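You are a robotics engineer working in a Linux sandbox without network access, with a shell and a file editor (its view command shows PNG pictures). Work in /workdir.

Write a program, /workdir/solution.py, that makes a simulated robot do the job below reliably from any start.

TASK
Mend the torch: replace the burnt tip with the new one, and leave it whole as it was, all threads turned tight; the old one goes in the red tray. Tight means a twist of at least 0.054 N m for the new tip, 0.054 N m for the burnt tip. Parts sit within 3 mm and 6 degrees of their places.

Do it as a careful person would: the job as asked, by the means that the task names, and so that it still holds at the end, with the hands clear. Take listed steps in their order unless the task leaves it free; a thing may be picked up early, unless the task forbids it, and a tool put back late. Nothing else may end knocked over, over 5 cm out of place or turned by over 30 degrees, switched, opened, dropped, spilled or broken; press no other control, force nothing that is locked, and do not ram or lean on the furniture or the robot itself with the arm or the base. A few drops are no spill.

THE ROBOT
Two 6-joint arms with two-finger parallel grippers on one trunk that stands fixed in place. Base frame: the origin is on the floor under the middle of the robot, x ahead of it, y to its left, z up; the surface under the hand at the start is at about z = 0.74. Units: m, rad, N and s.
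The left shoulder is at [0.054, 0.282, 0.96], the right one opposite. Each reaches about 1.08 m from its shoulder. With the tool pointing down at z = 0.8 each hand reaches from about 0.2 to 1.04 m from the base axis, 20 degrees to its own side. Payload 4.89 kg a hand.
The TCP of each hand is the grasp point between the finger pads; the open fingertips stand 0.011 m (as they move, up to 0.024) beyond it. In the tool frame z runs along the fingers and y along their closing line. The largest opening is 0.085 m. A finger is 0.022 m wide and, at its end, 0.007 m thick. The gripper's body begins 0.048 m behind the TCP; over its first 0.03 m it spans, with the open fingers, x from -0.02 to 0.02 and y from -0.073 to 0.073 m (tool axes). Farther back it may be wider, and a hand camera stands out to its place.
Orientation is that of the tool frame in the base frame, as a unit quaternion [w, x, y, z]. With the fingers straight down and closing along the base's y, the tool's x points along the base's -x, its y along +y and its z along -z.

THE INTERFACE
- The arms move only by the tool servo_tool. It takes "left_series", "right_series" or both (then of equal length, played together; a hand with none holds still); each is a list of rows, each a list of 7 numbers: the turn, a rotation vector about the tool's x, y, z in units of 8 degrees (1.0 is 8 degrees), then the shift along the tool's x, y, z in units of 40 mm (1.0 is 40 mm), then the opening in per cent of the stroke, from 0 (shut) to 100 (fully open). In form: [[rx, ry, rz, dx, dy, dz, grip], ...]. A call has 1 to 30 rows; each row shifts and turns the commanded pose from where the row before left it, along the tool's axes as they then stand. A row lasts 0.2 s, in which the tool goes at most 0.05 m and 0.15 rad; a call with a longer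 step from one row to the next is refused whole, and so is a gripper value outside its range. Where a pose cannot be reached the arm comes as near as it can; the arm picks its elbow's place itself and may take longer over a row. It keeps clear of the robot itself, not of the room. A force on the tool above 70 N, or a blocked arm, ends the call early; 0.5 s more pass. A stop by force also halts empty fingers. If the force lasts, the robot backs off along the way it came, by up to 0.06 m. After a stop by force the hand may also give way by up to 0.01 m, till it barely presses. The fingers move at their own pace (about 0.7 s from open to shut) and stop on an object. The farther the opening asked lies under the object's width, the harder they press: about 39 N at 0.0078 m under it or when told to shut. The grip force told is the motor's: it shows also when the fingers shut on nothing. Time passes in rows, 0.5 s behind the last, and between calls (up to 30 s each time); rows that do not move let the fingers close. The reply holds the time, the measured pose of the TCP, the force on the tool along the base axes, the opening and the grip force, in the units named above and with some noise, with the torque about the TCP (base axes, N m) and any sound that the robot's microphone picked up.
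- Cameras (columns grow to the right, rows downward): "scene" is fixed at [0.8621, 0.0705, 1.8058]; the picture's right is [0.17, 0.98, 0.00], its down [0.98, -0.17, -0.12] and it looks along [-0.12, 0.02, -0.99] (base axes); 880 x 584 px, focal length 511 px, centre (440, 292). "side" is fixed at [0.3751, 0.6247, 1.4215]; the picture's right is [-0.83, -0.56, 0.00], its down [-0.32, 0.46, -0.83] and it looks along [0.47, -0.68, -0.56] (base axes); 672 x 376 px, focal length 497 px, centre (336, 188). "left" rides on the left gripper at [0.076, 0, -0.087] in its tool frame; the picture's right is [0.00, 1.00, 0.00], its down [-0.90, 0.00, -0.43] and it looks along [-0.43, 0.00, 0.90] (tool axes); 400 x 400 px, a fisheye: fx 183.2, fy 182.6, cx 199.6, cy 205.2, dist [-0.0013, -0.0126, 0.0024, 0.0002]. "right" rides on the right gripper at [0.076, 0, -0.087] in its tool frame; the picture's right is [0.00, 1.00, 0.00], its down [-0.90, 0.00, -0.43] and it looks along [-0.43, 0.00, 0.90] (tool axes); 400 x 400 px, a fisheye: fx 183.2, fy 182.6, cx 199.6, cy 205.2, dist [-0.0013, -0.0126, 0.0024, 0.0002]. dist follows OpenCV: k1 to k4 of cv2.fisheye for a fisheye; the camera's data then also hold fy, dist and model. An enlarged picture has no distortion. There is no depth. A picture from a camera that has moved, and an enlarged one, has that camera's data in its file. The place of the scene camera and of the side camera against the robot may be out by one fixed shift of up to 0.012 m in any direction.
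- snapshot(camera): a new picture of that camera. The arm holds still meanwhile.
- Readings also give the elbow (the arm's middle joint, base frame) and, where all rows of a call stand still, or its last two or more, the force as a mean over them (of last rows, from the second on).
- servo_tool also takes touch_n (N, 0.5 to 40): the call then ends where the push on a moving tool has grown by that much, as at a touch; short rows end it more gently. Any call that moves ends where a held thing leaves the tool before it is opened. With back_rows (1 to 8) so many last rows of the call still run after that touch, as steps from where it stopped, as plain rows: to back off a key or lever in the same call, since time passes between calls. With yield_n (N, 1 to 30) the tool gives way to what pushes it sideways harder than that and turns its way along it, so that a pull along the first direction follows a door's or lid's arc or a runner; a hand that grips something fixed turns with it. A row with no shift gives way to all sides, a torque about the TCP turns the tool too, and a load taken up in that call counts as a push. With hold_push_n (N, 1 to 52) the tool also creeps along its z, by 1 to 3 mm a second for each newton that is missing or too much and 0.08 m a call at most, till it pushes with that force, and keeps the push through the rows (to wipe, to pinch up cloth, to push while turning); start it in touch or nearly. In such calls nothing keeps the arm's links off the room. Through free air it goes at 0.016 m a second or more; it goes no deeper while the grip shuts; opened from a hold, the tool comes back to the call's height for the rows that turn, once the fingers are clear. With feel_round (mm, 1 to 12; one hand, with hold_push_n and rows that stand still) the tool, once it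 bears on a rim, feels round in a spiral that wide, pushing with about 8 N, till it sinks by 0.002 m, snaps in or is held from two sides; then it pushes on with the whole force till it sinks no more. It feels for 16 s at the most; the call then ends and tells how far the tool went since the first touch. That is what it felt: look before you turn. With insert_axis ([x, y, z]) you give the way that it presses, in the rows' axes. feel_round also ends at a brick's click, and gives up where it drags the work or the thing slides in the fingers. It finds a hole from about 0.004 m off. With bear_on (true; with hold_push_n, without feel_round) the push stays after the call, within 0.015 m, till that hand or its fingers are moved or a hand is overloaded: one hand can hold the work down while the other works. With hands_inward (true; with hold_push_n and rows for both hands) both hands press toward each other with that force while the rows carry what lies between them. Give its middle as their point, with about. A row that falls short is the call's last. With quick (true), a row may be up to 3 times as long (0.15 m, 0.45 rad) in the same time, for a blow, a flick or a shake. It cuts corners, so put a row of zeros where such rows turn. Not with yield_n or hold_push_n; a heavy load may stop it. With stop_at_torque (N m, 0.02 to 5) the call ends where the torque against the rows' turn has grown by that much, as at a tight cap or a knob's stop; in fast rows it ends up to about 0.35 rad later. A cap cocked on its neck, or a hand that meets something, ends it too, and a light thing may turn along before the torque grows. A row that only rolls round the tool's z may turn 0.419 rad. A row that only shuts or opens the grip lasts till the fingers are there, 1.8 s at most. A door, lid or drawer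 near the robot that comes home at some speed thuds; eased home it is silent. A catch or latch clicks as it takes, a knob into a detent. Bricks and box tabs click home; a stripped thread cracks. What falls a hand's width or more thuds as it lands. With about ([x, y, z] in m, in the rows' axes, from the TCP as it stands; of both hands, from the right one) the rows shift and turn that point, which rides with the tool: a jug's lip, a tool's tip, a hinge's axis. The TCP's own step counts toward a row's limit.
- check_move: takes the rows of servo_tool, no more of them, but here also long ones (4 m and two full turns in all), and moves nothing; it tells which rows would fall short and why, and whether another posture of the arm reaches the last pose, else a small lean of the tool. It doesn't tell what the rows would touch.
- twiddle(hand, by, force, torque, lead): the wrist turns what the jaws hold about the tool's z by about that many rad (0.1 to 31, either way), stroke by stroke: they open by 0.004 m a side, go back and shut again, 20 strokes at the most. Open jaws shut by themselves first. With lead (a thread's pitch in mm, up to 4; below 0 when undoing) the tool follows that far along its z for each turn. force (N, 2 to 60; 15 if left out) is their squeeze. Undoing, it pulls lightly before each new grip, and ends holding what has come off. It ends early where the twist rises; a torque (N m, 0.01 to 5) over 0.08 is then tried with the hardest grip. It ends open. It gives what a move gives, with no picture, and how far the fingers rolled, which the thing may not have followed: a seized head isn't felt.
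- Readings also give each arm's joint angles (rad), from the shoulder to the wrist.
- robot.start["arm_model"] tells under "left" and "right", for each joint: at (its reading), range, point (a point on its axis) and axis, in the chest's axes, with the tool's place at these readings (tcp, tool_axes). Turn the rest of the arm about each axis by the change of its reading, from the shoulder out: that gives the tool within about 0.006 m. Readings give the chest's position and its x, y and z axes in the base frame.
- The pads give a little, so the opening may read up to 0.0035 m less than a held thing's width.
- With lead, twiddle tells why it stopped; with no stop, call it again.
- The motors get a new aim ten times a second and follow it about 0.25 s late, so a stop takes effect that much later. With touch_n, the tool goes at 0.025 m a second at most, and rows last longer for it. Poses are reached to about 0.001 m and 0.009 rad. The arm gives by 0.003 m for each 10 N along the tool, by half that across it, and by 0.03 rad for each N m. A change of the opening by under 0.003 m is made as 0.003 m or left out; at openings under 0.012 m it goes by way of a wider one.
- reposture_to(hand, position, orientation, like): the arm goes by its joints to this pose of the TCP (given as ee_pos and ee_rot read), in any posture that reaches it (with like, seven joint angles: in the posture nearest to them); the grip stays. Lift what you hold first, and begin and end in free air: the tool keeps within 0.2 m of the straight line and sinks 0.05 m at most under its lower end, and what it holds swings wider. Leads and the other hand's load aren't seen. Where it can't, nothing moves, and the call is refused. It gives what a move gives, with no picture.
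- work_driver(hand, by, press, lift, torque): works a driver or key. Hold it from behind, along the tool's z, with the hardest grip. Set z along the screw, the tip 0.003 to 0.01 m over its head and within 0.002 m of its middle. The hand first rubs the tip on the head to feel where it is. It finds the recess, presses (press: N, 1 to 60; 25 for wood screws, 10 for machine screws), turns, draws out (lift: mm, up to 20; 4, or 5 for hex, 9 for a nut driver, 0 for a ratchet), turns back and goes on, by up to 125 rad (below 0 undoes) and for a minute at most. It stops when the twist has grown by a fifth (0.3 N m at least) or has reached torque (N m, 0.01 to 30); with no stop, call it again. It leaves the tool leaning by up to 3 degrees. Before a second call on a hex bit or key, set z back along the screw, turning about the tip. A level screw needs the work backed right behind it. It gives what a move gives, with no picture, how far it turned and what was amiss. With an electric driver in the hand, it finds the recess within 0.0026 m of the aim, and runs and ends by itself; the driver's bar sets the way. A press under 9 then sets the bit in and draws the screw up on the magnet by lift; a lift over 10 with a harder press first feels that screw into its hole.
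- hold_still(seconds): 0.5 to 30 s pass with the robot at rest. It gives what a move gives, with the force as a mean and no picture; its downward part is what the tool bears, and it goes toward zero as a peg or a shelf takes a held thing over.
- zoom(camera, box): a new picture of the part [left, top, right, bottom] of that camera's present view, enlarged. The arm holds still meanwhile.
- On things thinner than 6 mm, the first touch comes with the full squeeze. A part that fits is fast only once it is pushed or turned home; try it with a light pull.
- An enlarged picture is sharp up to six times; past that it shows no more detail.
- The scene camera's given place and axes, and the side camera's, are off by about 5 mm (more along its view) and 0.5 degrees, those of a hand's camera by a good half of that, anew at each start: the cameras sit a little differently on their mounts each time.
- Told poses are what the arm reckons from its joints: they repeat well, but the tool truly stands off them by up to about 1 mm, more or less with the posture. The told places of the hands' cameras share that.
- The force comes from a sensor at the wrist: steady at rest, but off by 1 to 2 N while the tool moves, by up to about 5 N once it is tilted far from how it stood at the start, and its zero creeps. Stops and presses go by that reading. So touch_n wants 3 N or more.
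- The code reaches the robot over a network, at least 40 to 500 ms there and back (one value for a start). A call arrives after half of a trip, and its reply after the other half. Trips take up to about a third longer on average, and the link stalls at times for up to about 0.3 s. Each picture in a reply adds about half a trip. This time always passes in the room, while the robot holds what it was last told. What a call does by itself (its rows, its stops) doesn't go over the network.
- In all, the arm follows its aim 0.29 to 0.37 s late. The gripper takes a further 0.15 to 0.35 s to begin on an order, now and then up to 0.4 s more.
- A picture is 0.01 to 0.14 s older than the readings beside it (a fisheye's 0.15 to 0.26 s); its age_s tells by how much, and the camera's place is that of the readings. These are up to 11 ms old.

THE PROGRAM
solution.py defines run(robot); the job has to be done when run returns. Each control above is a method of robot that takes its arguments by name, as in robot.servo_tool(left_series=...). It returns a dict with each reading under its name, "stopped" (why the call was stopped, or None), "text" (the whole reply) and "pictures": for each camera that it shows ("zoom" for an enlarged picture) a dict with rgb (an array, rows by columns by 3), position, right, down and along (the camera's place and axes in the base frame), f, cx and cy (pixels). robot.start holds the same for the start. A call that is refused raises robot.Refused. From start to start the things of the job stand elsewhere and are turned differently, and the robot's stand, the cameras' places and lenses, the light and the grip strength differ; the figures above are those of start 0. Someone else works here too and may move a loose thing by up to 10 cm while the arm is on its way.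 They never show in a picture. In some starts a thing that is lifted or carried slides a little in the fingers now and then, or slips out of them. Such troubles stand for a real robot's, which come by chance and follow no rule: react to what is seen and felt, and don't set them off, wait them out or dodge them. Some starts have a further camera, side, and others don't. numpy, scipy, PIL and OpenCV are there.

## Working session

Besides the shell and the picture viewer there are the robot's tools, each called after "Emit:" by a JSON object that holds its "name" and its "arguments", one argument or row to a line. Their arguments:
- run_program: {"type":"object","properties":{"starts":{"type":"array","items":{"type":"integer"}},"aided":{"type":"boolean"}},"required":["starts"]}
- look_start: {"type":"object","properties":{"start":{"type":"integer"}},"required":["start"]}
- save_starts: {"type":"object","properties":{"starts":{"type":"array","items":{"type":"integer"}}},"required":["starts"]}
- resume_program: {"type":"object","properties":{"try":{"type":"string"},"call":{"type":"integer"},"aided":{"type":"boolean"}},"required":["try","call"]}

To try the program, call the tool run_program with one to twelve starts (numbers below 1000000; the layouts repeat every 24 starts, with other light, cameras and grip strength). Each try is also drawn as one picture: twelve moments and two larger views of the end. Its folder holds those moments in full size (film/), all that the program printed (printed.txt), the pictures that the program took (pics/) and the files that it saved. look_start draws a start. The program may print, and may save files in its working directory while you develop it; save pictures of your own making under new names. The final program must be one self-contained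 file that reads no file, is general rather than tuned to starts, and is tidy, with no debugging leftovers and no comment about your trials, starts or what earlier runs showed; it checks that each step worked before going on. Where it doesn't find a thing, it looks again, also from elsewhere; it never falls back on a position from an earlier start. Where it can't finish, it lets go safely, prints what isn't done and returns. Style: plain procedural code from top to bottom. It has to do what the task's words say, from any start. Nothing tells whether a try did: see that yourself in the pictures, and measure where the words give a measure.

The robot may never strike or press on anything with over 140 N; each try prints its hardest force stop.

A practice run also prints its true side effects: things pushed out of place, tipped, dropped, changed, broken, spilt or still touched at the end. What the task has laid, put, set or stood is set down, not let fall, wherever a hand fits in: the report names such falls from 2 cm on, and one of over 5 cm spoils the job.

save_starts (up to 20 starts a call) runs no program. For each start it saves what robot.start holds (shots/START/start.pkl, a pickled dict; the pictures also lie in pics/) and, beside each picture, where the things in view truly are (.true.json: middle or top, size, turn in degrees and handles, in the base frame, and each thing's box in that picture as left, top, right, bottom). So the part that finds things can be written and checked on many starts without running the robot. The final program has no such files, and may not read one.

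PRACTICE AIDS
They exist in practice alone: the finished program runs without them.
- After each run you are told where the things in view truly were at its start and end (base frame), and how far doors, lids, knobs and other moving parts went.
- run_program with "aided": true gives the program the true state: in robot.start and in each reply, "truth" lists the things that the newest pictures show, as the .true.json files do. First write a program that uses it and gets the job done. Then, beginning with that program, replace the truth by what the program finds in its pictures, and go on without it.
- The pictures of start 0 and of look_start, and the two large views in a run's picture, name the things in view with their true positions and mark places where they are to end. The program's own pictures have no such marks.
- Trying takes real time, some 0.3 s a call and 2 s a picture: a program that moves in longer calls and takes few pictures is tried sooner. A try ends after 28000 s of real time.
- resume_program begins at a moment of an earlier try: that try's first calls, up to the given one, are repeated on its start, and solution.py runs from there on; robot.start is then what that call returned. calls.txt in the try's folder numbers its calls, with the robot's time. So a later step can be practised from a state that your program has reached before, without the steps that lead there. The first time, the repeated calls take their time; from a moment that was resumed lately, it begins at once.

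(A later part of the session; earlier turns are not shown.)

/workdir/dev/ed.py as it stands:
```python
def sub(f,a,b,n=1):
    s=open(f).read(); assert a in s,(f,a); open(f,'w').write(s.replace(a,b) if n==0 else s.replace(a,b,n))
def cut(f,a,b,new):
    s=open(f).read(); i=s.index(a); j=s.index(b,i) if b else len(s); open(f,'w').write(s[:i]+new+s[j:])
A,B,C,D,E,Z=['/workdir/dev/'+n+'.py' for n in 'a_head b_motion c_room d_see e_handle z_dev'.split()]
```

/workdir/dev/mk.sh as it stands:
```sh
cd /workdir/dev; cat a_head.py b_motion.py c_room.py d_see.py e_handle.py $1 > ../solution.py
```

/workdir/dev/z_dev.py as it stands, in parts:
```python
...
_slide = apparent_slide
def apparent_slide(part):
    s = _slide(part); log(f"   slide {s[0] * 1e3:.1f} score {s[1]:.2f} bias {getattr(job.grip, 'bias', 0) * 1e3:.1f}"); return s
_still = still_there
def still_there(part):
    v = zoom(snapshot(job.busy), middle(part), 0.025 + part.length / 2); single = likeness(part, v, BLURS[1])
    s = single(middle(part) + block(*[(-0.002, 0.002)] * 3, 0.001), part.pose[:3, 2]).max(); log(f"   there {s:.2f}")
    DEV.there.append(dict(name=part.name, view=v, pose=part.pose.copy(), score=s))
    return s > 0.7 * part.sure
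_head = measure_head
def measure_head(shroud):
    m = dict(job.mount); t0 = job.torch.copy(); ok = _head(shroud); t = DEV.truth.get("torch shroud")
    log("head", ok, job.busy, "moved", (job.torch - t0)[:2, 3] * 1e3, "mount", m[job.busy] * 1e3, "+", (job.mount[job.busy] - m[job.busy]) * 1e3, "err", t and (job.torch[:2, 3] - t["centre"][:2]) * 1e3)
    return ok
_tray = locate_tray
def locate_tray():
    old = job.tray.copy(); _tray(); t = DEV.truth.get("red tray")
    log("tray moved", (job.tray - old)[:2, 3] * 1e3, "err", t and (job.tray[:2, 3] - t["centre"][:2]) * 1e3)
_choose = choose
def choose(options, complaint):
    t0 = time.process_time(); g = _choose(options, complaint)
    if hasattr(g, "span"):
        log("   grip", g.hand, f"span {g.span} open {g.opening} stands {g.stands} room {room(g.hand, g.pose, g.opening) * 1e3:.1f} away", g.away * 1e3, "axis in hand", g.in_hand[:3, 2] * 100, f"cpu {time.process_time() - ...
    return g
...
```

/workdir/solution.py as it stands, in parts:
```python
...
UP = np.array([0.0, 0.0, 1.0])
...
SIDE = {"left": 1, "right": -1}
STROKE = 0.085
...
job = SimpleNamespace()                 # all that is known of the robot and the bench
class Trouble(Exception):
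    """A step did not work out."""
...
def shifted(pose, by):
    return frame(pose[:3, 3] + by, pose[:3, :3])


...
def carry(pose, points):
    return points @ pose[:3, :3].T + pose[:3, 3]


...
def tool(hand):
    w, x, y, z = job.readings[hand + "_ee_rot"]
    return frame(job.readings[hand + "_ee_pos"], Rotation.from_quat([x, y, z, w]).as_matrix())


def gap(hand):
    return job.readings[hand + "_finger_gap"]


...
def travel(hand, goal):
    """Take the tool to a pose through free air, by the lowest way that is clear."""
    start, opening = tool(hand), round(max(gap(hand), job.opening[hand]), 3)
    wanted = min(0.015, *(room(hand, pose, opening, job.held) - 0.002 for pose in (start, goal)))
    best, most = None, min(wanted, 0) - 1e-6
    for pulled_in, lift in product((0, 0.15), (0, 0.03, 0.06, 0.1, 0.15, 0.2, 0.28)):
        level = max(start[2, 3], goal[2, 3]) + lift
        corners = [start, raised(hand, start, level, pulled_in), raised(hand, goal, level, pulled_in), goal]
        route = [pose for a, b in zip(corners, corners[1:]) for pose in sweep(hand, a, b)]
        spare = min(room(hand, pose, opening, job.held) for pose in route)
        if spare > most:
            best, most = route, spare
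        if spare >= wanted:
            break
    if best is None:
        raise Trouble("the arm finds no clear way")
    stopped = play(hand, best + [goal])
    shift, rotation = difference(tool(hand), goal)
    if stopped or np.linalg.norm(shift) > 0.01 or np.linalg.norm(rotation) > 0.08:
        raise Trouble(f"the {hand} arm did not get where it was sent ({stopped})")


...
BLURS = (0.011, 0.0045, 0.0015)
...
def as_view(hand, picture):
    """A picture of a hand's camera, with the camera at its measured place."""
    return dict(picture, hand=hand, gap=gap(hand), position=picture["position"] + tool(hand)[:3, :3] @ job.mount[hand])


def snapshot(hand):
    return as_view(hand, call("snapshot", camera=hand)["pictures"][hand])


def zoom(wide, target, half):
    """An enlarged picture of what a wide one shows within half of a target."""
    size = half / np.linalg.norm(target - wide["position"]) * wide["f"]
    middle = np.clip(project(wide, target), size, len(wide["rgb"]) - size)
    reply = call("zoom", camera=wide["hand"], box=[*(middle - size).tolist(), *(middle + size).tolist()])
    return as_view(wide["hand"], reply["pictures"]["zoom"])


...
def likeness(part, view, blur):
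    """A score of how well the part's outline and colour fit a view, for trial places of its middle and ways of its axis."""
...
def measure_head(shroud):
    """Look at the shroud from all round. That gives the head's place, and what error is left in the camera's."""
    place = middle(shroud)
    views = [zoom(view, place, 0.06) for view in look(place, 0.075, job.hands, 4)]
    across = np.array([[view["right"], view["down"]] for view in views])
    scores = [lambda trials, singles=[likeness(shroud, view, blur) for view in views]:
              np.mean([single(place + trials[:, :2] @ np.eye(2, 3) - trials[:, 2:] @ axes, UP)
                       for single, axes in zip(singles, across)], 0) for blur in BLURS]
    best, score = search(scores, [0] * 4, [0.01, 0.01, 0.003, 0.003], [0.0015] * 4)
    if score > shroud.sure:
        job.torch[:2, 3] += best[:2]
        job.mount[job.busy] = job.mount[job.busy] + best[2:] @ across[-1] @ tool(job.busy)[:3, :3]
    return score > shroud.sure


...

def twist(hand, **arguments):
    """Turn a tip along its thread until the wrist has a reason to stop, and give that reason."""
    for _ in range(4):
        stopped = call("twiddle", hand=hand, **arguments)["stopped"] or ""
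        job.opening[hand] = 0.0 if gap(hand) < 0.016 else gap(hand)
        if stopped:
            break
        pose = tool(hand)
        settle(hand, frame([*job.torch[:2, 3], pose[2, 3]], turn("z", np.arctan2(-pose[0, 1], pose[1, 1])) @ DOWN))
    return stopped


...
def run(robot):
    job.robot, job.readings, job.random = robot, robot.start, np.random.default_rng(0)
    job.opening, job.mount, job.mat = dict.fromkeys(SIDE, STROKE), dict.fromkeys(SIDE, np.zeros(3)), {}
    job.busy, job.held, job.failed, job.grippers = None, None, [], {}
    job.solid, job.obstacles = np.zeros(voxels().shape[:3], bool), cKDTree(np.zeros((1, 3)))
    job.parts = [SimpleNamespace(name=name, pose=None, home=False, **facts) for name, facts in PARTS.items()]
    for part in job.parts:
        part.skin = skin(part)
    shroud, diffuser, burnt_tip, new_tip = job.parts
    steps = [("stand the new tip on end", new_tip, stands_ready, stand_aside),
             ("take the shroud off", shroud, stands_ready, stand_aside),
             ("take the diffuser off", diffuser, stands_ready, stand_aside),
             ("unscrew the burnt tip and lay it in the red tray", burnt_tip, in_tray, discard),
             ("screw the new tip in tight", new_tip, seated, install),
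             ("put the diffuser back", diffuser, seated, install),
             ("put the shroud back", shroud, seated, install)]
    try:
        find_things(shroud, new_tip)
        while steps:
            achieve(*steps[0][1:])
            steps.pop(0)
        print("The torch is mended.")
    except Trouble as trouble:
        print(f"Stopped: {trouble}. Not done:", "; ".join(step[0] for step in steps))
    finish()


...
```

```bash
cd /workdir; cat /tmp/h2.py; cat dev/off.py; ls; ls runs 2>/dev/null | tail -12; cat runs/019_start21/log.txt 2>/dev/null | cut -c1-190
```

```text
exec(open('/workdir/dev/off.py').read())
import re
for r in sys.argv[1:]:
    D=pickle.load(open(r+'/dev.pkl','rb')); m=re.search(r'head True (\w+).*\+ \[(.*?)\]',open(r+'/log.txt').read()); add=np.array(m[2].split(),float)/1e3
    out={}
    for i,h in enumerate(D['hands']):
        if abs(h['in_hand'][2,2])<.99 or not h['truth']: continue
        part=P[h['name']]; pose=h['tool']; job.mat=h['mat']; view=dict(h['view']); view['position']=view['position']-pose[:3,:3]@add; centre=carry(pose@h['in_hand'],part.length/2*UP)
        z=np.arange(-.008,.025,.00025); s=np.mean([likeness(part,view,b)(centre+np.outer(z,pose[:3,2]),-pose[:3,2]) for b in BLURS[1:]],0)
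        k=s.argmax(); t=(h['truth']['centre']-centre)@pose[:3,:3]*1e3
        out.setdefault(h['name'],[]).append(f"{t[2]-1.0*t[0]:.1f}>{z[k]*1e3:.1f}({s[k]:.2f}/{s[abs(z-z[k])>.003].max():.2f})")
    for n in out: print(r[-7:],n,*out[n][:9])
import pickle,glob,sys,os
for _f in 'a_head b_motion c_room d_see e_handle'.split(): exec(open(f'/workdir/dev/{_f}.py').read())
np.set_printoptions(precision=1,suppress=True,linewidth=200)
job.random=np.random.default_rng(0)
P={n:SimpleNamespace(name=n,**f) for n,f in PARTS.items()}
for p in P.values(): p.skin=skin(p)
def draw(part,v,pose,col=(255,255,0),im=None,k=1):
    im=cv2.resize(v['rgb'],None,fx=k,fy=k) if im is None else im
    if pose is None: return im
    a=pose[:3,2]; mid=pose[:3,3]+a*part.length/2; ac=unit(np.cross(v['position']-mid,a))
    o=outline(part); pts=pose[:3,3]+o[0][(o[2]==0)|(o[2]*(a@(v['position']-mid))>0)]@np.stack([ac,np.cross(a,ac),a])
    for u in project(v,pts)*k: cv2.circle(im,(int(u[0]),int(u[1])),1,col,-1)
    return im
def sheet(ims,cols,out='/tmp/a.png',w=None):
    if w: ims=[cv2.resize(i,(w,w),interpolation=cv2.INTER_AREA) for i in ims]
    while len(ims)%cols: ims.append(ims[0]*0)
    cv2.imwrite(out,np.vstack([np.hstack(ims[i:i+cols]) for i in range(0,len(ims),cols)])[:,:,::-1])
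def label(im,t):
    cv2.putText(im,t,(3,16),0,0.55,(0,0,0),3); cv2.putText(im,t,(3,16),0,0.55,(255,255,255),1); return im
dev
mont.py
pics
runs
shots
solution.py
start0
017_start4
017_start5
018_start2
018_start4
018_start5
018_start6
019_start0
019_start12
019_start21
019_start5
019_start6
019_start9
    24 survey 0
   110 head True right moved [ 1.5 -1.5] mount [ 5.5  2.1 -8.4] + [-1.  -0.7 -0.5] err [-0.5  0.5]
   124 fit new tip 1.00 err [0.1 1.  0.5] yaw 35/35.0 tilt 90/90 at [795.  93. 746.]
   124 take new tip
   124    grip right span 0.012 open 0.028 stands False room 10.2 away [ 0.  0. 50.] axis in hand [-87.8  -0.   47.9] cpu 0
   132    there 1.04
   147    held right new tip gap 0.0141 off(tool) [ 0.9 -0.3  0.3] tilt 90/90 tcp [790.1  90.  818.5]
   147 put_aside new tip
   153    held right new tip gap 0.0125 off(tool) [ 1.2 -0.4  0.7] tilt 90/90 tcp [623.9 -62.6 819. ]
   162    held right new tip gap 0.0125 off(tool) [0.4 0.1 0.5] tilt 90/90 tcp [624.6 -63.2 769.5]
   176 fit new tip 0.99 err [-0.4  0.3  0.5] yaw 29/119.0 tilt 90/90 at [628. -57. 746.]
   176 take new tip
   176    grip right span 0.012 open 0.028 stands True room 7.1 away [ 0.  0. 50.] axis in hand [-71.1  -0.  -70.3] cpu 0
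   186    there 1.00
   198    stop: servo_tool stopped in row 10 (right hand): the held thing left the tool; the commanded pose is now the measured one z 0.807 gap 0.0
   198    held right new tip gap 0.0 off(tool) [-26.8  79.8  31. ] tilt 90/90 tcp [633.7 -53.  807. ]
   198 PRINT Trying again: the new tip is no longer in the fingers
   212 fit new tip 0.06 err [ 23.6 -51.5   0.5] yaw 86/-143.0 tilt 90/90 at [586.  12. 746.]
   212    FIT BAD
   212 survey 0
   284 fit new tip 0.93 err [-0.6  0.7  0.5] yaw 30/-143.0 tilt 90/90 at [586.  12. 746.]
   284 take new tip
   284    grip right span 0.012 open 0.028 stands True room 29.2 away [ 0.  0. 50.] axis in hand [-71.1  -0.  -70.3] cpu 0
   296    there 1.02
   312    held right new tip gap 0.0141 off(tool) [-0.7  0.3  1.1] tilt 90/90 tcp [591.8  16.8 816.5]
   312 put_aside new tip
   324    held right new tip gap 0.0141 off(tool) [-0.7 -0.3  0.3] tilt 0/0 tcp [612.7 -70.3 820.2]
   330    held right new tip gap 0.0141 off(tool) [0.  0.2 0. ] tilt 0/0 tcp [612.5 -70.3 769.5]
   345 fit new tip 0.94 err [0.2 0.8 0. ] yaw 180/30.0 tilt 0/0 at [630. -60. 762.]
   358 fit shroud 1.17 err [-0.3  0.6 -0.7] yaw 180/-90.0 tilt 0/0 at [785. -80. 870.]
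   358 take shroud
   358    grip right span 0.027 open 0.043 stands True room 8.8 away [ 0.  0. 80.] axis in hand [   0.   -0. -100.] cpu 0
   364    there 1.17
   377    held right shroud gap 0.0269 off(tool) [-0.3 -0.2 15. ] tilt 0/0 tcp [784.7 -79.6 969.5]
   377 put_aside shroud
   385    held right shroud gap 0.0272 off(tool) [-1.6  0.9 14.9] tilt 0/7 tcp [ 629.2 -179.1  845.4]
   388 PRINT Trying again: the shroud met something on its way down
   390 put_aside shroud
   396    held right shroud gap 0.0272 off(tool) [-1.2  0.5 15.1] tilt 0/5 tcp [ 630.  -180.   845.6]
   399 PRINT Trying again: the shroud met something on its way down
   401 put_aside shroud
   408    held right shroud gap 0.0272 off(tool) [-2.1  0.2 15.2] tilt 0/4 tcp [ 629.8 -180.   845.7]
   411 PRINT Trying again: the shroud met something on its way down
   413 put_aside shroud
   419    held right shroud gap 0.0269 off(tool) [-1.2  0.5 14.3] tilt 0/4 tcp [ 630.2 -179.7  845.8]
   422 PRINT Trying again: the shroud met something on its way down
   424 put_aside shroud
   431    held right shroud gap 0.0269 off(tool) [-1.5 -0.1 14.9] tilt 0/4 tcp [ 630.2 -180.2  846.4]
   434 PRINT Trying again: the shroud met something on its way down
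   436 put_aside shroud
   445    held right shroud gap 0.0269 off(tool) [-1.6 -0.1 14.8] tilt 0/4 tcp [ 630.4 -180.   846.3]
   448 PRINT Trying again: the shroud met something on its way down
   451 put_aside shroud
   457    held right shroud gap 0.0269 off(tool) [-1.6  0.2 14.5] tilt 0/3 tcp [ 629.8 -179.9  846. ]
   460 PRINT Trying again: the shroud met something on its way down
   462 put_aside shroud
   469    held right shroud gap 0.0269 off(tool) [-0.7  0.4 14.1] tilt 0/2 tcp [ 630.1 -179.8  846.6]
   472 PRINT Trying again: the shroud met something on its way down
   475 put_aside shroud
   481    held right shroud gap 0.0269 off(tool) [-0.2  0.6 14.5] tilt 0/1 tcp [ 629.6 -180.3  846. ]
   484 PRINT Trying again: the shroud met something on its way down
   486 put_aside shroud
   494    held right shroud gap 0.0269 off(tool) [-1.1  0.4 13.9] tilt 0/1 tcp [ 630.  -179.8  845.4]
   496 PRINT Trying again: the shroud met something on its way down
   499 PRINT Stopped: the shroud did not get to its place. Not done: take the shroud off; take the diffuser off; unscrew the burnt tip and lay it in the red tray; screw the new tip in tight;
   499 put_aside shroud
   505    held right shroud gap 0.0269 off(tool) [-0.8  0.3 14. ] tilt 0/1 tcp [ 629.7 -180.   845.5]
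   508 PRINT Trying again: the shroud met something on its way down
   510 put_aside shroud
   517    held right shroud gap 0.0269 off(tool) [-0.7 -0.1 14.3] tilt 0/1 tcp [ 629.7 -239.5  845.8]
   520 PRINT Trying again: the shroud met something on its way down
   522 put_aside shroud
   529    held right shroud gap 0.0269 off(tool) [-0.2  0.2 14.1] tilt 0/1 tcp [ 630.2 -239.9  845.6]
   532 PRINT Trying again: the shroud met something on its way down
   534 end cpu 84
```

```bash
cd /workdir; cp -r dev dev_bak019 2>/dev/null; cat > /tmp/e.py <<'EOF'
exec(open('/workdir/dev/ed.py').read())
cut(E,'def apparent_slide(part):','def twist(hand','''def apparent_slide(part):
    """How much lower than thought a part held from above shows between the fingers, and how well it shows."""
    pose, slides = tool(job.busy), np.arange(-0.008, 0.025, 0.00025)
    centre = carry(pose @ job.grip.in_hand, part.length / 2 * UP)
    view = zoom(snapshot(job.busy), centre, 0.045)
    view["position"] -= pose[:3, :3] @ job.squint[job.busy]
    scores = np.mean([likeness(part, view, blur)(centre + np.outer(slides, pose[:3, 2]), -pose[:3, 2]) for blur in BLURS[1:]], 0)
    return slides[scores.argmax()], scores.max()


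def check_hold():
    """Make sure that the part is still in the fingers, and note if it has slid in them."""
    part, grip = job.held, job.grip
    if gap(job.busy) < 0.4 * part.width:
        raise Trouble(f"the {part.name} is no longer in the fingers")
    if grip.from_above:
        slide, score = apparent_slide(part)
        if score > 0.3 and abs(slide - grip.bias) > 0.0015:
            grip.in_hand = shifted(grip.in_hand, (slide - grip.bias) * UP)


''')
sub(D,'''    return dict(picture, hand=hand, gap=gap(hand), position=picture["position"] + tool(hand)[:3, :3] @ job.mount[hand])''',
'''    correction = tool(hand)[:3, :3] @ (job.mount[hand] + job.squint[hand])
    return dict(picture, hand=hand, gap=gap(hand), position=picture["position"] + correction)''')
sub(D,'''job.mount[job.busy] = job.mount[job.busy] + best[2:] @ across[-1] @ tool(job.busy)[:3, :3]''','''job.squint[job.busy] = best[2:] @ across[-1] @ tool(job.busy)[:3, :3]''')
sub(E,'''    job.opening, job.mount, job.mat = dict.fromkeys(SIDE, STROKE), dict.fromkeys(SIDE, np.zeros(3)), {}
''','''    job.opening, job.mat = dict.fromkeys(SIDE, STROKE), {}
    job.mount, job.squint = dict.fromkeys(SIDE, np.zeros(3)), dict.fromkeys(SIDE, np.zeros(3))
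''')
sub(C,'''        level = max(start[2, 3], goal[2, 3]) + lift
''','''        level = max(start[2, 3], goal[2, 3]) + lift + (0 if job.held is None else 0.02)
''')
sub(C,'''    """Take the tool to a pose through free air, by the lowest way that is clear."""''','''    """Take the tool to a pose through free air, by the lowest way that is clear, with room for a load to slide."""''')
sub(Z,'''"+", (job.mount[job.busy] - m[job.busy]) * 1e3,''','''"+", job.squint[job.busy] * 1e3,''')
EOF
python /tmp/e.py && sh dev/mk.sh z_dev.py && python -c "import ast;ast.parse(open('/workdir/solution.py').read())"
```

```text
(no output)
```

Emit:
{"name": "run_program", "arguments": {
  "starts": [21,5,6,0,9,12],
  "aided": true
}}

```text
start 21: the program ran to its end; ended at 1291 s after 616 calls; force stops 0; side effects: none; picture: runs/020_start21/film.png
truly, at the start (base frame, m): new tip middle [0.795, 0.093, 0.746], turned 35.0 degrees; torch shroud middle [0.785, -0.08, 0.87], turned -90.0 degrees; red tray top [0.863, -0.024, 0.744], turned 87.0 degrees; round bush middle [0.775, 0.16, 0.759], turned -90.0 degrees
truly, at the end (base frame, m): new tip middle [0.785, -0.08, 0.879], turned -151.0 degrees; torch shroud middle [0.785, -0.08, 0.87], turned -98.0 degrees; burnt tip middle [0.833, -0.043, 0.75], turned -57.0 degrees; red tray top [0.863, -0.024, 0.744], turned 87.0 degrees
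Trying again: the shroud does not go onto the torch
The torch is mended.

start 5: the program ran to its end; ended at 946 s after 396 calls; force stops 0; side effects: none; picture: runs/020_start5/film.png
truly, at the start (base frame, m): gas diffuser middle [0.785, 0.02, 0.87], turned -90.0 degrees; new tip middle [0.736, -0.065, 0.75], turned 140.0 degrees; torch shroud middle [0.785, 0.02, 0.87], turned -90.0 degrees; burnt tip middle [0.785, 0.02, 0.879], turned -90.0 degrees; red tray top [0.813, 0.158, 0.744], turned 92.0 degrees; round bush middle [0.775, 0.26, 0.759], turned -90.0 degrees; square end piece middle [0.795, 0.345, 0.75], turned -90.0 degrees; upright square tube middle [0.895, 0.345, 0.785], turned -90.0 degrees; round bush middle [0.835, 0.26, 0.759], turned -90.0 degrees; hexagon boss middle [0.895, 0.26, 0.764], turned -90.0 degrees; slotted foot plate middle [0.855, 0.515, 0.758], turned -90.0 degrees; red tray middle [0.813, 0.158, 0.755], turned 92.0 degrees
truly, at the end (base frame, m): gas diffuser middle [0.785, 0.02, 0.87], turned -89.0 degrees; new tip middle [0.785, 0.02, 0.879], turned -150.0 degrees; torch shroud middle [0.785, 0.02, 0.87], turned -90.0 degrees; burnt tip middle [0.825, 0.163, 0.75], turned 133.0 degrees; red tray top [0.813, 0.158, 0.744], turned 92.0 degrees
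The torch is mended.

start 6: the program ran to its end; ended at 1467 s after 508 calls; force stops 0; side effects: none; picture: runs/020_start6/film.png
truly, at the start (base frame, m): new tip middle [0.875, -0.02, 0.754], turned -10.0 degrees; torch shroud middle [0.835, 0.07, 0.87], turned -90.0 degrees; burnt tip middle [0.835, 0.07, 0.879], turned -90.0 degrees; red tray top [0.895, 0.19, 0.744], turned -90.0 degrees; round bush middle [0.825, 0.31, 0.759], turned -90.0 degrees
truly, at the end (base frame, m): new tip middle [0.835, 0.07, 0.879], turned 180.0 degrees; torch shroud middle [0.835, 0.07, 0.87], turned -90.0 degrees; burnt tip middle [0.871, 0.203, 0.75], turned -31.0 degrees; red tray top [0.895, 0.19, 0.744], turned -90.0 degrees
Trying again: the fingers missed the new tip
The torch is mended.

start 0: the program ran to its end; ended at 876 s after 394 calls; force stops 0; side effects: none; picture: runs/020_start0/film.png
truly, at the start (base frame, m): gas diffuser middle [0.785, 0.02, 0.87], turned -90.0 degrees; new tip middle [0.817, 0.053, 0.746], turned -54.0 degrees; torch shroud middle [0.785, 0.02, 0.87], turned -90.0 degrees; red tray top [0.809, 0.172, 0.744], turned 93.0 degrees
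truly, at the end (base frame, m): gas diffuser middle [0.785, 0.02, 0.87], turned -89.0 degrees; new tip middle [0.785, 0.02, 0.879], turned -175.0 degrees; torch shroud middle [0.785, 0.02, 0.87], turned -60.0 degrees; burnt tip middle [0.79, 0.184, 0.75], turned -31.0 degrees; red tray top [0.809, 0.172, 0.744], turned 93.0 degrees
The torch is mended.

start 9: the program ran to its end; ended at 1126 s after 440 calls; force stops 0; side effects: none; picture: runs/020_start9/film.png
truly, at the start (base frame, m): new tip middle [0.89, 0.131, 0.746], turned -95.0 degrees; torch shroud middle [0.835, 0.12, 0.87], turned -90.0 degrees; red tray top [0.895, 0.24, 0.744], turned -90.0 degrees; round bush middle [0.825, 0.36, 0.759], turned -90.0 degrees; square end piece middle [0.845, 0.445, 0.75], turned -90.0 degrees; round bush middle [0.885, 0.36, 0.759], turned -90.0 degrees
truly, at the end (base frame, m): new tip middle [0.835, 0.12, 0.879], turned 91.0 degrees; torch shroud middle [0.835, 0.12, 0.87], turned -91.0 degrees; burnt tip middle [0.874, 0.251, 0.75], turned -44.0 degrees; red tray top [0.895, 0.24, 0.744], turned -90.0 degrees
Trying again: the new tip does not show under the hand
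The torch is mended.

start 12: the program ran to its end; ended at 406 s after 208 calls; force stops 0; side effects: none; picture: runs/020_start12/film.png
truly, at the start (base frame, m): new tip middle [0.808, 0.171, 0.746], turned -116.0 degrees; torch shroud middle [0.785, 0.02, 0.87], turned -90.0 degrees; red tray top [0.86, 0.066, 0.744], turned -101.0 degrees
truly, at the end (base frame, m): new tip middle [0.631, 0.0, 0.762], turned -60.0 degrees; torch shroud middle [0.6, 0.12, 0.774], turned -90.0 degrees; burnt tip middle [0.785, 0.02, 0.879], turned -90.0 degrees; red tray top [0.86, 0.066, 0.744], turned -101.0 degrees; red tray middle [0.86, 0.066, 0.755], turned -101.0 degrees; round bush middle [0.775, 0.26, 0.759], turned -90.0 degrees; round bush middle [0.835, 0.26, 0.759], turned -90.0 degrees; hexagon boss middle [0.895, 0.26, 0.764], turned -90.0 degrees; leaflet middle [1.043, -0.055, 0.873], turned -91.0 degrees; square end piece middle [0.795, 0.345, 0.75], turned -90.0 degrees
Trying again: no camera can be brought over the place
Traceback (most recent call last):
  File "solution.py", line 1140, in run
    _run(robot)
    ~~~~^^^^^^^
  File "solution.py", line 1054, in run
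    achieve(*steps[0][1:])
    ~~~~~~~^^^^^^^^^^^^^^^
  File "solution.py", line 987, in achieve
    locate(part)
    ~~~~~~^^^^^^
  File "solution.py", line 711, in locate
    if examine(part, part.last if part.pose is None else middle(part)):
                     ^^^^^^^^^
AttributeError: 'types.SimpleNamespace' object has no attribute 'last'
```

```bash
cd /workdir; cut -c1-170 runs/020_start21/log.txt | grep -v "there\|grip right" | sed -n 1,140p; echo; tail -25 runs/020_start12/log.txt | cut -c1-170
```

```text
    25 survey 0
   116 head True right moved [ 1.7 -1.6] mount [ 5.4  1.5 -8.7] + [-0.9 -0.3 -0.4] err [-0.3  0.4]
   130 fit new tip 1.02 err [0.2 1.1 0.5] yaw 35/35.0 tilt 90/90 at [795.  93. 746.]
   130 take new tip
   151    held right new tip gap 0.0141 off(tool) [ 0.2  0.  -0.1] tilt 90/90 tcp [789.9  90.4 818.8]
   151 put_aside new tip
   158    held right new tip gap 0.0141 off(tool) [ 0.9 -0.3 -0.4] tilt 90/90 tcp [625.2 -63.5 818.9]
   165    held right new tip gap 0.0141 off(tool) [ 0.4 -0.1  0.3] tilt 90/90 tcp [624.4 -63.  768.2]
   179 fit new tip 0.95 err [-0.9  0.2  0.5] yaw 30/30.0 tilt 90/90 at [630. -60. 746.]
   179 take new tip
   202    held right new tip gap 0.0141 off(tool) [-0.2 -0.   0.4] tilt 90/90 tcp [635.5 -55.3 817.8]
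   202 put_aside new tip
   211    held right new tip gap 0.0141 off(tool) [-0.3  0.4  0.6] tilt 0/20 tcp [612.1 -69.8 820.7]
   218    held right new tip gap 0.0141 off(tool) [-0.7  0.7  0. ] tilt 0/20 tcp [612.3 -70.  769. ]
   234 fit new tip 0.97 err [0.2 0.8 0.5] yaw 29/-61.0 tilt 90/90 at [653. -65. 746.]
   234 take new tip
   256    held right new tip gap 0.0141 off(tool) [-1.  -0.5  0.2] tilt 90/90 tcp [651.7 -64.8 815.7]
   256 put_aside new tip
   261    held right new tip gap 0.0141 off(tool) [-1.1  0.2  0.2] tilt 90/90 tcp [628.8 -61.4 816.7]
   269    held right new tip gap 0.0141 off(tool) [-1.   0.   0.6] tilt 90/90 tcp [628.9 -60.4 766.1]
   283 fit new tip 0.97 err [-0.5  0.6  0.5] yaw 30/-60.0 tilt 90/90 at [631. -59. 746.]
   283 take new tip
   303    held right new tip gap 0.0141 off(tool) [ 0.3 -0.1  1.1] tilt 90/90 tcp [637.2 -54.7 816.9]
   303 put_aside new tip
   312    held right new tip gap 0.0141 off(tool) [ 0.4 -0.6  1. ] tilt 0/24 tcp [611.8 -69.8 819.5]
   321    held right new tip gap 0.0141 off(tool) [0.4 0.2 0.6] tilt 0/23 tcp [612.4 -69.5 769.1]
   336 fit new tip 0.89 err [-0.3  0.5  0.5] yaw 31/-59.0 tilt 90/90 at [644. -52. 746.]
   336 take new tip
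   361    held right new tip gap 0.0141 off(tool) [ 1.4 -0.4  0.5] tilt 90/90 tcp [642.6 -51.7 815. ]
   361 put_aside new tip
   366    held right new tip gap 0.0141 off(tool) [ 1.1 -0.2  0.8] tilt 90/91 tcp [628.6 -61.  817.3]
   373    held right new tip gap 0.0141 off(tool) [ 1.3 -0.2  0.7] tilt 90/91 tcp [628.8 -60.9 766.2]
   386 fit new tip 0.96 err [-0.4  0.5  0.5] yaw 29/-60.0 tilt 90/90 at [629. -61. 746.]
   386 take new tip
   408    held right new tip gap 0.0141 off(tool) [ 0.1 -0.7 -0. ] tilt 90/90 tcp [635.2 -56.6 816.2]
   408 put_aside new tip
   417    held right new tip gap 0.0141 off(tool) [-0.3 -0.3 -0. ] tilt 1/22 tcp [612.1 -71.  820.2]
   423    held right new tip gap 0.0141 off(tool) [0.3 0.1 0.2] tilt 0/22 tcp [612.5 -70.2 768.8]
   439 fit new tip 0.95 err [-0.6  0.7  0.5] yaw 32/-58.0 tilt 90/90 at [642. -45. 746.]
   439 take new tip
   455    held right new tip gap 0.0141 off(tool) [-0.3  0.2 -0. ] tilt 90/90 tcp [635.6 -48.1 818.9]
   455 put_aside new tip
   461    held right new tip gap 0.0141 off(tool) [ 0.2 -0.5  0.2] tilt 90/90 tcp [627.  -65.1 818.9]
   467    held right new tip gap 0.0141 off(tool) [-0.2  0.2  0.3] tilt 90/90 tcp [626.7 -66.5 768.2]
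   482 fit new tip 1.00 err [-0.7  0.8  0.5] yaw 60/-30.0 tilt 90/90 at [630. -61. 746.]
   482 take new tip
   503    held right new tip gap 0.0141 off(tool) [-0.4 -0.4  0.4] tilt 90/90 tcp [632.4 -53.3 815.8]
   503 put_aside new tip
   512    held right new tip gap 0.0125 off(tool) [ 0.2 -0.5  0.4] tilt 0/2 tcp [609.6 -60.5 820.9]
   521    held right new tip gap 0.0125 off(tool) [ 0.5 -0.3  0.2] tilt 0/2 tcp [609.9 -59.7 769.9]
   537 fit new tip 0.91 err [-0.6  0.2  0. ] yaw -0/-152.0 tilt 0/0 at [630. -60. 762.]
   548 fit shroud 1.14 err [-0.4  0.6 -0.8] yaw 180/-90.0 tilt 0/0 at [785. -80. 870.]
   548 take shroud
   561    slide 0.8 score 0.74 bias 0.0
   566    held right shroud gap 0.0269 off(tool) [-0.8 -0.6 -0.2] tilt 0/0 tcp [784.6 -79.1 956.3]
   566    slide 0.3 score 0.67 bias 0.8
   566 put_aside shroud
   572    held right shroud gap 0.0269 off(tool) [-0.9 -0.5 -0.5] tilt 0/0 tcp [ 629.5 -180.1  833. ]
   572    slide 0.5 score 0.62 bias 0.8
   581    held right shroud gap 0.0269 off(tool) [-0.6 -0.7 -1. ] tilt 0/0 tcp [ 629.8 -180.1  781.5]
   581    slide 0.3 score 0.69 bias 0.8
   597 fit shroud 1.08 err [0.3 0.9 0.5] yaw -0/-90.0 tilt 0/0 at [ 630. -181.  774.]
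   610 fit diffuser 1.09 err [-0.3  0.5 -0.6] yaw 180/-90.0 tilt 0/0 at [785. -80. 870.]
   610 take diffuser
   626    slide 1.3 score 0.65 bias 0.0
   630    held right diffuser gap 0.0195 off(tool) [-0.7 -0.  -0.4] tilt 0/0 tcp [784.4 -79.6 962.6]
   630    slide 2.0 score 0.71 bias 1.3
   630 put_aside diffuser
   636    held right diffuser gap 0.0195 off(tool) [-0.2 -0.3 -0.2] tilt 0/0 tcp [600.9  60.3 820.8]
   636    slide 0.8 score 0.66 bias 1.3
   645    held right diffuser gap 0.0195 off(tool) [ 0.1 -0.4 -0.3] tilt 0/0 tcp [600.   59.4 769.7]
   645    slide 1.8 score 0.68 bias 1.3
   659 fit diffuser 0.93 err [0.2 0.8 0. ] yaw -0/-60.0 tilt 0/0 at [600.  59. 757.]
   672 fit burnt tip 1.00 err [-0.3  0.2  0.5] yaw 0/-90.0 tilt 0/0 at [785. -80. 879.]
   681 tray moved [0. 0.] err [1. 0.]
   681 discard burnt tip
   681 take burnt tip
   700    slide 0.8 score 0.57 bias 0.0
   829    stop: twiddle it has come off its thread and is still held z 0.9037 gap 0.0125
   832    held right burnt tip gap 0.0125 off(tool) [0.6 0.1 1.4] tilt 1/1 tcp [785.4 -79.6 984.4]
   832    slide 3.3 score 0.73 bias 0.8
   842 tray moved [0. 0.] err [1. 0.]
   848    held right burnt tip gap 0.0125 off(tool) [-0.9  0.2  1.2] tilt 29/29 tcp [860.9 -32.8 827.8]
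   848    slide 0.5 score 0.78 bias 0.8
   857    held right burnt tip gap 0.0125 off(tool) [-0.  -0.   0.8] tilt 29/29 tcp [860.1 -32.3 779.3]
   857    slide 1.0 score 0.57 bias 0.8
   872 fit burnt tip 0.62 err [  4.5 -10.1  -0.6] yaw -66/-57.0 tilt 90/90 at [833. -43. 750.]
   872    FIT BAD
   883 tray moved [0. 0.] err [1. 0.]
   896 fit new tip 0.88 err [-0.9  0.2  0. ] yaw 180/-152.0 tilt 0/0 at [630. -60. 762.]
   896 install new tip
   896 take new tip
   911    slide 2.0 score 0.89 bias 0.0
   916    held right new tip gap 0.0125 off(tool) [-0.1 -0.  -0.8] tilt 0/0 tcp [629.  -59.9 854.2]
   916    slide 1.8 score 0.89 bias 2.0
   920    held right new tip gap 0.0125 off(tool) [-0.7  0.1  0.2] tilt 0/1 tcp [784.5 -79.4 977.2]
   920    slide 2.0 score 0.98 bias 2.0
   936    stop: servo_tool stopped in row 5 (right hand): it sank and bears again, or is held from two sides; the commanded pose is now the measured one z 0.8969 gap 0.01
   936    held right new tip gap 0.0125 off(tool) [-0.6  0.2 -0.1] tilt 1/0 tcp [784.4 -79.6 896.9]
   936    slide 2.0 score 0.90 bias 2.0
  1046    stop: twiddle the twist at the wrist rose to the torque asked for z 0.8925 gap 0.0192
  1061 fit new tip 0.95 err [-0.4  0.3 -0.2] yaw -0/-151.0 tilt 0/0 at [785. -80. 879.]
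  1073 fit diffuser 0.93 err [0.3 0.8 0. ] yaw 180/-60.0 tilt 0/0 at [600.  59. 757.]
  1073 install diffuser
  1073 take diffuser
  1091    slide 2.0 score 0.65 bias 0.0
  1096    held right diffuser gap 0.0195 off(tool) [-0.1  0.1 -0.5] tilt 0/0 tcp [599.9  59.8 849.5]
  1096    slide 2.0 score 0.71 bias 2.0
  1101    held right diffuser gap 0.0195 off(tool) [ 0.  -0.6 -0.1] tilt 0/0 tcp [785.3 -79.5 963.9]
  1101    slide 2.5 score 0.65 bias 2.0
  1117    stop: servo_tool stopped in row 5 (right hand): it sank and bears again, or is held from two sides; the commanded pose is now the measured one z 0.8827 gap 0.01
  1117    held right diffuser gap 0.0195 off(tool) [-0.8 -0.3 -0.3] tilt 0/0 tcp [785.5 -79.4 882.7]
  1117    slide 2.8 score 0.66 bias 2.0
  1133 fit diffuser 1.03 err [-0.8  1.  -0.5] yaw -0/-90.0 tilt 0/0 at [786. -80. 870.]
  1144 fit shroud 1.07 err [-0.   1.   0.5] yaw 180/-90.0 tilt 0/0 at [ 630. -181.  774.]
  1144 install shroud
  1144 take shroud
  1161    slide 2.3 score 0.63 bias 0.0
  1165    held right shroud gap 0.0269 off(tool) [-0.5  0.1  0.2] tilt 0/0 tcp [ 629.5 -180.1  861.7]
  1165    slide -0.2 score 0.56 bias 2.3
  1170    held right shroud gap 0.0269 off(tool) [-0.6 -0.7  2.5] tilt 0/0 tcp [785.4 -79.3 954.5]
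  1170    slide 1.0 score 0.55 bias 2.3
  1180    stop: servo_tool stopped in row 5 (right hand): it sank and bears again, or is held from two sides; the commanded pose is now the measured one z 0.8775 gap 0.02
  1180    held right shroud gap 0.0269 off(tool) [-0.9  0.1  2.5] tilt 1/0 tcp [784.  -80.1 877.5]
  1180    slide 2.0 score 0.66 bias 2.3
  1188    stop: servo_tool stopped in row 5 (right hand): it sank and bears again, or is held from two sides; the commanded pose is now the measured one z 0.8776 gap 0.02
  1188    held right shroud gap 0.0269 off(tool) [-0.8 -0.5  2.6] tilt 1/1 tcp [784.1 -80.6 877.6]
  1188    slide 2.0 score 0.67 bias 2.3
  1195    stop: servo_tool stopped in row 5 (right hand): it sank and bears again, or is held from two sides; the commanded pose is now the measured one z 0.8771 gap 0.02
  1195    held right shroud gap 0.0269 off(tool) [-1.3 -0.6  2.2] tilt 3/1 tcp [783.4 -80.5 877.1]
  1195    slide 2.5 score 0.65 bias 2.3
  1195 PRINT Trying again: the shroud does not go onto the torch
  1200 put_aside shroud
  1207    held right shroud gap 0.0269 off(tool) [-1.4  0.2  2.8] tilt 0/2 tcp [629.6 -90.2 830.8]
  1207    slide 2.0 score 0.55 bias 2.3
  1213    held right shroud gap 0.0269 off(tool) [-0.8 -0.1  2.4] tilt 0/2 tcp [630.2 -89.9 782.4]
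  1213    slide 2.8 score 0.61 bias 2.3
  1227 fit shroud 1.08 err [-0.3  0.3  0.5] yaw -0/-97.0 tilt 0/0 at [630. -90. 774.]
  1227 install shroud
  1227 take shroud

   308    held left shroud gap 0.027 off(tool) [ 0.1  0.3 -0.2] tilt 0/0 tcp [600.3 119.9 782.3]
   308    slide 1.8 score 0.69 bias 1.8
   321 fit shroud 1.08 err [0.  0.8 0.5] yaw -0/-90.0 tilt 0/0 at [600. 120. 774.]
   334 fit diffuser 0.32 err [ 182.7 -104.7   96.2] yaw -0/-90.0 tilt 0/0 at [601. 120. 757.]
   334    FIT BAD
   334 survey 0
   402 fit diffuser 0.22 err [  38.9 -118.5   -1.4] yaw -169/-90.0 tilt 80/0 at [601. 120. 757.]
   402    FIT BAD
   402 PRINT Trying again: no camera can be brought over the place
   406 Traceback (most recent call last):
  File "solution.py", line 1140, in run
    _run(robot)
    ~~~~^^^^^^^
  File "solution.py", line 1054, in run
    achieve(*steps[0][1:])
    ~~~~~~~^^^^^^^^^^^^^^^
  File "solution.py", line 987, in achieve
    locate(part)
    ~~~~~~^^^^^^
  File "solution.py", line 711, in locate
    if examine(part, part.last if part.pose is None else middle(part)):
                     ^^^^^^^^^
AttributeError: 'types.SimpleNamespace' object has no attribute 'last'

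   406 end cpu 46
```

```bash
cd /workdir; grep -n -B8 -A12 "PRINT Trying" runs/020_start9/log.txt | cut -c1-170; echo ------; grep -v "slide\|held" runs/020_start6/log.txt | cut -c1-170 | head -50
```

```text
1-    26 survey 0
2-   111 head True left moved [ 0.5 -2.8] mount [ 6.7  4.1 -3.6] + [-1.3 -0.2 -0.6] err [-0.5  0.2]
3-   131 fit new tip 1.01 err [-0.   0.6  0.5] yaw -95/-95.0 tilt 90/90 at [890. 131. 746.]
4-   131 take new tip
5-   131    grip left span 0.012 open 0.028 stands False room 11.7 away [ 2.1 23.9 43.9] axis in hand [-87.8  -0.   47.9] cpu 0
6-   140    there 0.08
7:   140 PRINT Trying again: the new tip does not show under the hand
8-   157 fit new tip 0.22 err [ 40.5 -33.5   7. ] yaw 84/-112.0 tilt 74/90 at [831. 134. 746.]
9-   157    FIT BAD
10-   157 survey 0
11-   238 fit new tip 0.97 err [0.2 0.2 0.5] yaw -111/-112.0 tilt 90/90 at [831. 134. 746.]
12-   238 take new tip
13-   238    grip left span 0.012 open 0.028 stands False room 7.4 away [11.6 25.3 41.5] axis in hand [-83.1  -0.   55.6] cpu 5
14-   254    there 0.93
15-   267    held left new tip gap 0.0139 off(tool) [-0.8  0.9  0.6] tilt 90/90 tcp [849.9 176.4 810.1]
16-   267 put_aside new tip
17-   274    held left new tip gap 0.0139 off(tool) [-0.4 -0.   0. ] tilt 90/90 tcp [690.1 139.  819.8]
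18-   281    held left new tip gap 0.0139 off(tool) [ 0.2 -0.3  0.6] tilt 90/90 tcp [690.4 138.9 768.6]
19-   298 fit new tip 0.99 err [-0.  -0.   0.5] yaw -91/-90.0 tilt 90/90 at [690. 120. 746.]
------
    28 survey 0
   121 head True left moved [ 0.5 -2.4] mount [-0.2  1.4  6.6] + [-1.8 -0.1 -0.9] err [-0.5 -0.4]
   144 fit new tip 0.96 err [-0.6 -0.2  0.3] yaw -66/-10.0 tilt 90/90 at [875. -20. 754.]
   144 take new tip
   144    grip right span 0.044 open 0.06 stands False room 2.6 away [ 0.  0. 50.] axis in hand [-27.5 -96.1   2.5] cpu 17
   186    there 0.44
   201 put_aside new tip
   253 fit new tip 1.02 err [-0.3 -0.1  0.5] yaw -59/-59.0 tilt 90/90 at [690.  60. 746.]
   253 take new tip
   253    grip right span 0.012 open 0.028 stands True room 25.3 away [ 0.  0. 50.] axis in hand [-71.1  -0.  -70.3] cpu 0
   279    there 0.99
   293 put_aside new tip
   353 fit new tip 0.97 err [-0.5 -0.2  0.5] yaw -29/-21.0 tilt 90/90 at [706.  52. 746.]
   353 take new tip
   353    grip left span 0.012 open 0.028 stands False room 30.0 away [ 0.  0. 50.] axis in hand [-100.   -0.    0.] cpu 0
   363    there 0.97
   383 put_aside new tip
   418 fit new tip 0.98 err [-1.  -0.8  0.5] yaw -60/-60.0 tilt 90/90 at [691.  60. 746.]
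   418 take new tip
   418    grip right span 0.012 open 0.028 stands True room 26.2 away [ 0.  0. 50.] axis in hand [-71.1  -0.  -70.3] cpu 0
   443    there 0.97
   461 PRINT Trying again: the fingers missed the new tip
   495 fit new tip 0.52 err [ 14.7 -17.7   9.8] yaw -46/-67.0 tilt 53/90 at [642.  77. 746.]
   495    FIT BAD
   495 survey 0
   578 fit new tip 0.98 err [-0.2 -0.1  0.5] yaw -62/-67.0 tilt 90/90 at [642.  77. 746.]
   578 take new tip
   578    grip left span 0.012 open 0.028 stands True room 30.0 away [ 0.  0. 50.] axis in hand [-64.5  -0.  -76.4] cpu 0
   592    there 0.95
   609 put_aside new tip
   650 fit new tip 0.94 err [-0.5 -0.7  0. ] yaw 180/180.0 tilt 0/0 at [690.  60. 762.]
   663 fit shroud 1.18 err [-0.5 -0.6 -0.5] yaw 180/-90.0 tilt 0/0 at [835.  70. 870.]
   663 take shroud
   663    grip left span 0.027 open 0.043 stands True room 8.5 away [ 0.  0. 80.] axis in hand [  -0.   -0. -100.] cpu 0
   670    there 1.11
   696 put_aside shroud
   738 fit shroud 1.14 err [-0.5 -0.   0.5] yaw 180/-90.0 tilt 0/0 at [690. -60. 774.]
   754 fit diffuser 0.95 err [-0.5 -0.6 -0.2] yaw 180/-90.0 tilt 0/0 at [835.  70. 870.]
   754 take diffuser
   754    grip left span 0.02 open 0.036 stands True room 8.6 away [ 0.  0. 80.] axis in hand [   0.    0. -100.] cpu 0
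   760    there 1.13
   782 put_aside diffuser
   819 fit diffuser 0.81 err [-1.  -0.2  0. ] yaw -0/-90.0 tilt 0/0 at [661. 180. 757.]
   834 fit burnt tip 0.94 err [-0.5 -0.4  0.3] yaw 180/-90.0 tilt 0/0 at [835.  70. 879.]
   850 tray moved [-3.  0.] err [-1. -1.]
   850 discard burnt tip
   850 take burnt tip
   850    grip left span 0.012 open 0.028 stands True room 9.4 away [ 0.  0. 80.] axis in hand [  -0.   -0. -100.] cpu 0
   858    there 0.95
  1010 tray moved [0. 0.] err [-1. -1.]
```

```bash
cd /workdir; head -32 runs/020_start12/log.txt | cut -c1-170; grep -H "held.*tilt [01]/\([3-9]\|[1-9][0-9]\) " runs/*/log.txt | grep -v 019_start21 | cut -c1-150; sed -n 1,34p runs/020_start6/log.txt | grep "held\|stop" | cut -c1-170; ls runs/020_start12 runs/020_start12/film
```

```text
    24 survey 0
    98 head True left moved [-1.2 -4. ] mount [ 4.4 -1.3 -0.4] + [-1.4 -0.  -0.6] err [-0.2 -0. ]
   111 fit new tip 0.99 err [-0.7  0.4  0.5] yaw -116/-116.0 tilt 90/90 at [808. 171. 746.]
   111 take new tip
   111    grip left span 0.012 open 0.028 stands False room 6.7 away [ 0.  0. 50.] axis in hand [100.   0.   0.] cpu 0
   118    there 1.02
   130    held left new tip gap 0.0141 off(tool) [0.5 0.1 0.7] tilt 90/90 tcp [808.  172.9 816.1]
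   130 put_aside new tip
   138    held left new tip gap 0.0141 off(tool) [-0.4 -0.2  0.4] tilt 90/91 tcp [630.3  32.  815.9]
   144    held left new tip gap 0.0141 off(tool) [ 0.6 -0.3  0.1] tilt 90/90 tcp [630.8  32.  765.6]
   157 fit new tip 0.98 err [-0.2  0.3  0.5] yaw -121/-120.0 tilt 90/90 at [630.  30. 746.]
   157 take new tip
   157    grip left span 0.012 open 0.028 stands True room 30.0 away [ 0.  0. 50.] axis in hand [-71.1  -0.  -70.3] cpu 0
   165    there 0.98
   179    held left new tip gap 0.0141 off(tool) [-0.3 -0.4  0.5] tilt 90/90 tcp [625.4  24.2 816.8]
   179 put_aside new tip
   190    held left new tip gap 0.0141 off(tool) [-1.  -0.5  1. ] tilt 0/25 tcp [630.5  50.7 820.5]
   199    held left new tip gap 0.0141 off(tool) [-0.4 -0.3  0.9] tilt 0/25 tcp [630.2  51.2 768.8]
   215 fit new tip 0.99 err [-0.3  0.   0.5] yaw -106/-16.0 tilt 90/90 at [642.   9. 746.]
   215 take new tip
   215    grip left span 0.012 open 0.028 stands True room 30.0 away [ 0.  0. 50.] axis in hand [ 71.1   0.  -70.3] cpu 0
   222    there 1.10
   233    held left new tip gap 0.0141 off(tool) [ 0.4 -0.3  0.2] tilt 90/90 tcp [639.6   2.  816.7]
   233 put_aside new tip
   243    held left new tip gap 0.0141 off(tool) [ 0.6 -0.4  0. ] tilt 0/0 tcp [640.1  18.1 821.1]
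   251    held left new tip gap 0.0141 off(tool) [ 0.1 -0.2 -0.2] tilt 0/0 tcp [640.9  17.6 769.3]
   267 fit new tip 0.95 err [-1.  -0.2  0. ] yaw -0/-60.0 tilt 0/0 at [631.   0. 762.]
   278 fit shroud 1.09 err [-0.3 -0.1 -0.6] yaw -0/-90.0 tilt 0/0 at [785.  20. 870.]
   278 take shroud
   278    grip left span 0.027 open 0.043 stands True room 8.1 away [ 0.  0. 80.] axis in hand [   0.    0. -100.] cpu 0
   283    there 1.11
   292    slide 1.8 score 0.73 bias 0.0
runs/020_start12/log.txt:   190    held left new tip gap 0.0141 off(tool) [-1.  -0.5  1. ] tilt 0/25 tcp [630.5  50.7 820.5]
runs/020_start12/log.txt:   199    held left new tip gap 0.0141 off(tool) [-0.4 -0.3  0.9] tilt 0/25 tcp [630.2  51.2 768.8]
runs/020_start21/log.txt:   211    held right new tip gap 0.0141 off(tool) [-0.3  0.4  0.6] tilt 0/20 tcp [612.1 -69.8 820.7]
runs/020_start21/log.txt:   218    held right new tip gap 0.0141 off(tool) [-0.7  0.7  0. ] tilt 0/20 tcp [612.3 -70.  769. ]
runs/020_start21/log.txt:   312    held right new tip gap 0.0141 off(tool) [ 0.4 -0.6  1. ] tilt 0/24 tcp [611.8 -69.8 819.5]
runs/020_start21/log.txt:   321    held right new tip gap 0.0141 off(tool) [0.4 0.2 0.6] tilt 0/23 tcp [612.4 -69.5 769.1]
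runs/020_start21/log.txt:   417    held right new tip gap 0.0141 off(tool) [-0.3 -0.3 -0. ] tilt 1/22 tcp [612.1 -71.  820.2]
runs/020_start21/log.txt:   423    held right new tip gap 0.0141 off(tool) [0.3 0.1 0.2] tilt 0/22 tcp [612.5 -70.2 768.8]
runs/020_start6/log.txt:   304    held right new tip gap 0.0141 off(tool) [-0.6  0.4  1.1] tilt 0/23 tcp [672.1  70.3 820.8]
runs/020_start6/log.txt:   315    held right new tip gap 0.0141 off(tool) [ 0.  -0.5  0.8] tilt 0/23 tcp [672.3  70.9 769.1]
runs/020_start9/log.txt:   329    held left new tip gap 0.0139 off(tool) [ 1.  -0.5  0.8] tilt 0/19 tcp [679.8 137.4 820.3]
runs/020_start9/log.txt:   338    held left new tip gap 0.0139 off(tool) [0.9 0.  0. ] tilt 0/19 tcp [679.7 137.2 768.9]
runs/020_start9/log.txt:   396    held left new tip gap 0.0125 off(tool) [0.  0.2 0.1] tilt 0/3 tcp [669.6 119.8 769.5]
   201    held right new tip gap 0.0437 off(tool) [-0.5  0.   0.2] tilt 90/90 tcp [877.1 -19.7 822.6]
   209    held right new tip gap 0.0437 off(tool) [-0.4 -0.1  0.3] tilt 90/90 tcp [692.   60.6 815.7]
   218    held right new tip gap 0.0437 off(tool) [ 0.2 -0.2  0.6] tilt 90/90 tcp [692.6  60.9 765. ]
   293    held right new tip gap 0.0141 off(tool) [ 0.2 -0.5  0.3] tilt 90/90 tcp [693.5  53.4 816.3]
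   304    held right new tip gap 0.0141 off(tool) [-0.6  0.4  1.1] tilt 0/23 tcp [672.1  70.3 820.8]
   315    held right new tip gap 0.0141 off(tool) [ 0.  -0.5  0.8] tilt 0/23 tcp [672.3  70.9 769.1]
   383    held left new tip gap 0.0141 off(tool) [-1.   0.2  0.1] tilt 90/90 tcp [703.8  52.2 814.6]
   389    held left new tip gap 0.0141 off(tool) [-0.7  0.4  0.3] tilt 90/90 tcp [689.6  61.7 817.8]
   400    held left new tip gap 0.0141 off(tool) [-0.1  1.1  0.2] tilt 90/90 tcp [689.3  60.8 765.7]
runs/020_start12:
calls.txt
dev.pkl
film
film.png
log.txt
pics
printed.txt
solution.py

runs/020_start12/film:
00_0s.png
01_22s.png
02_47s.png
03_68s.png
04_99s.png
05_118s.png
06_157s.png
07_189s.png
08_243s.png
09_287s.png
10_360s.png
11_406s.png
```

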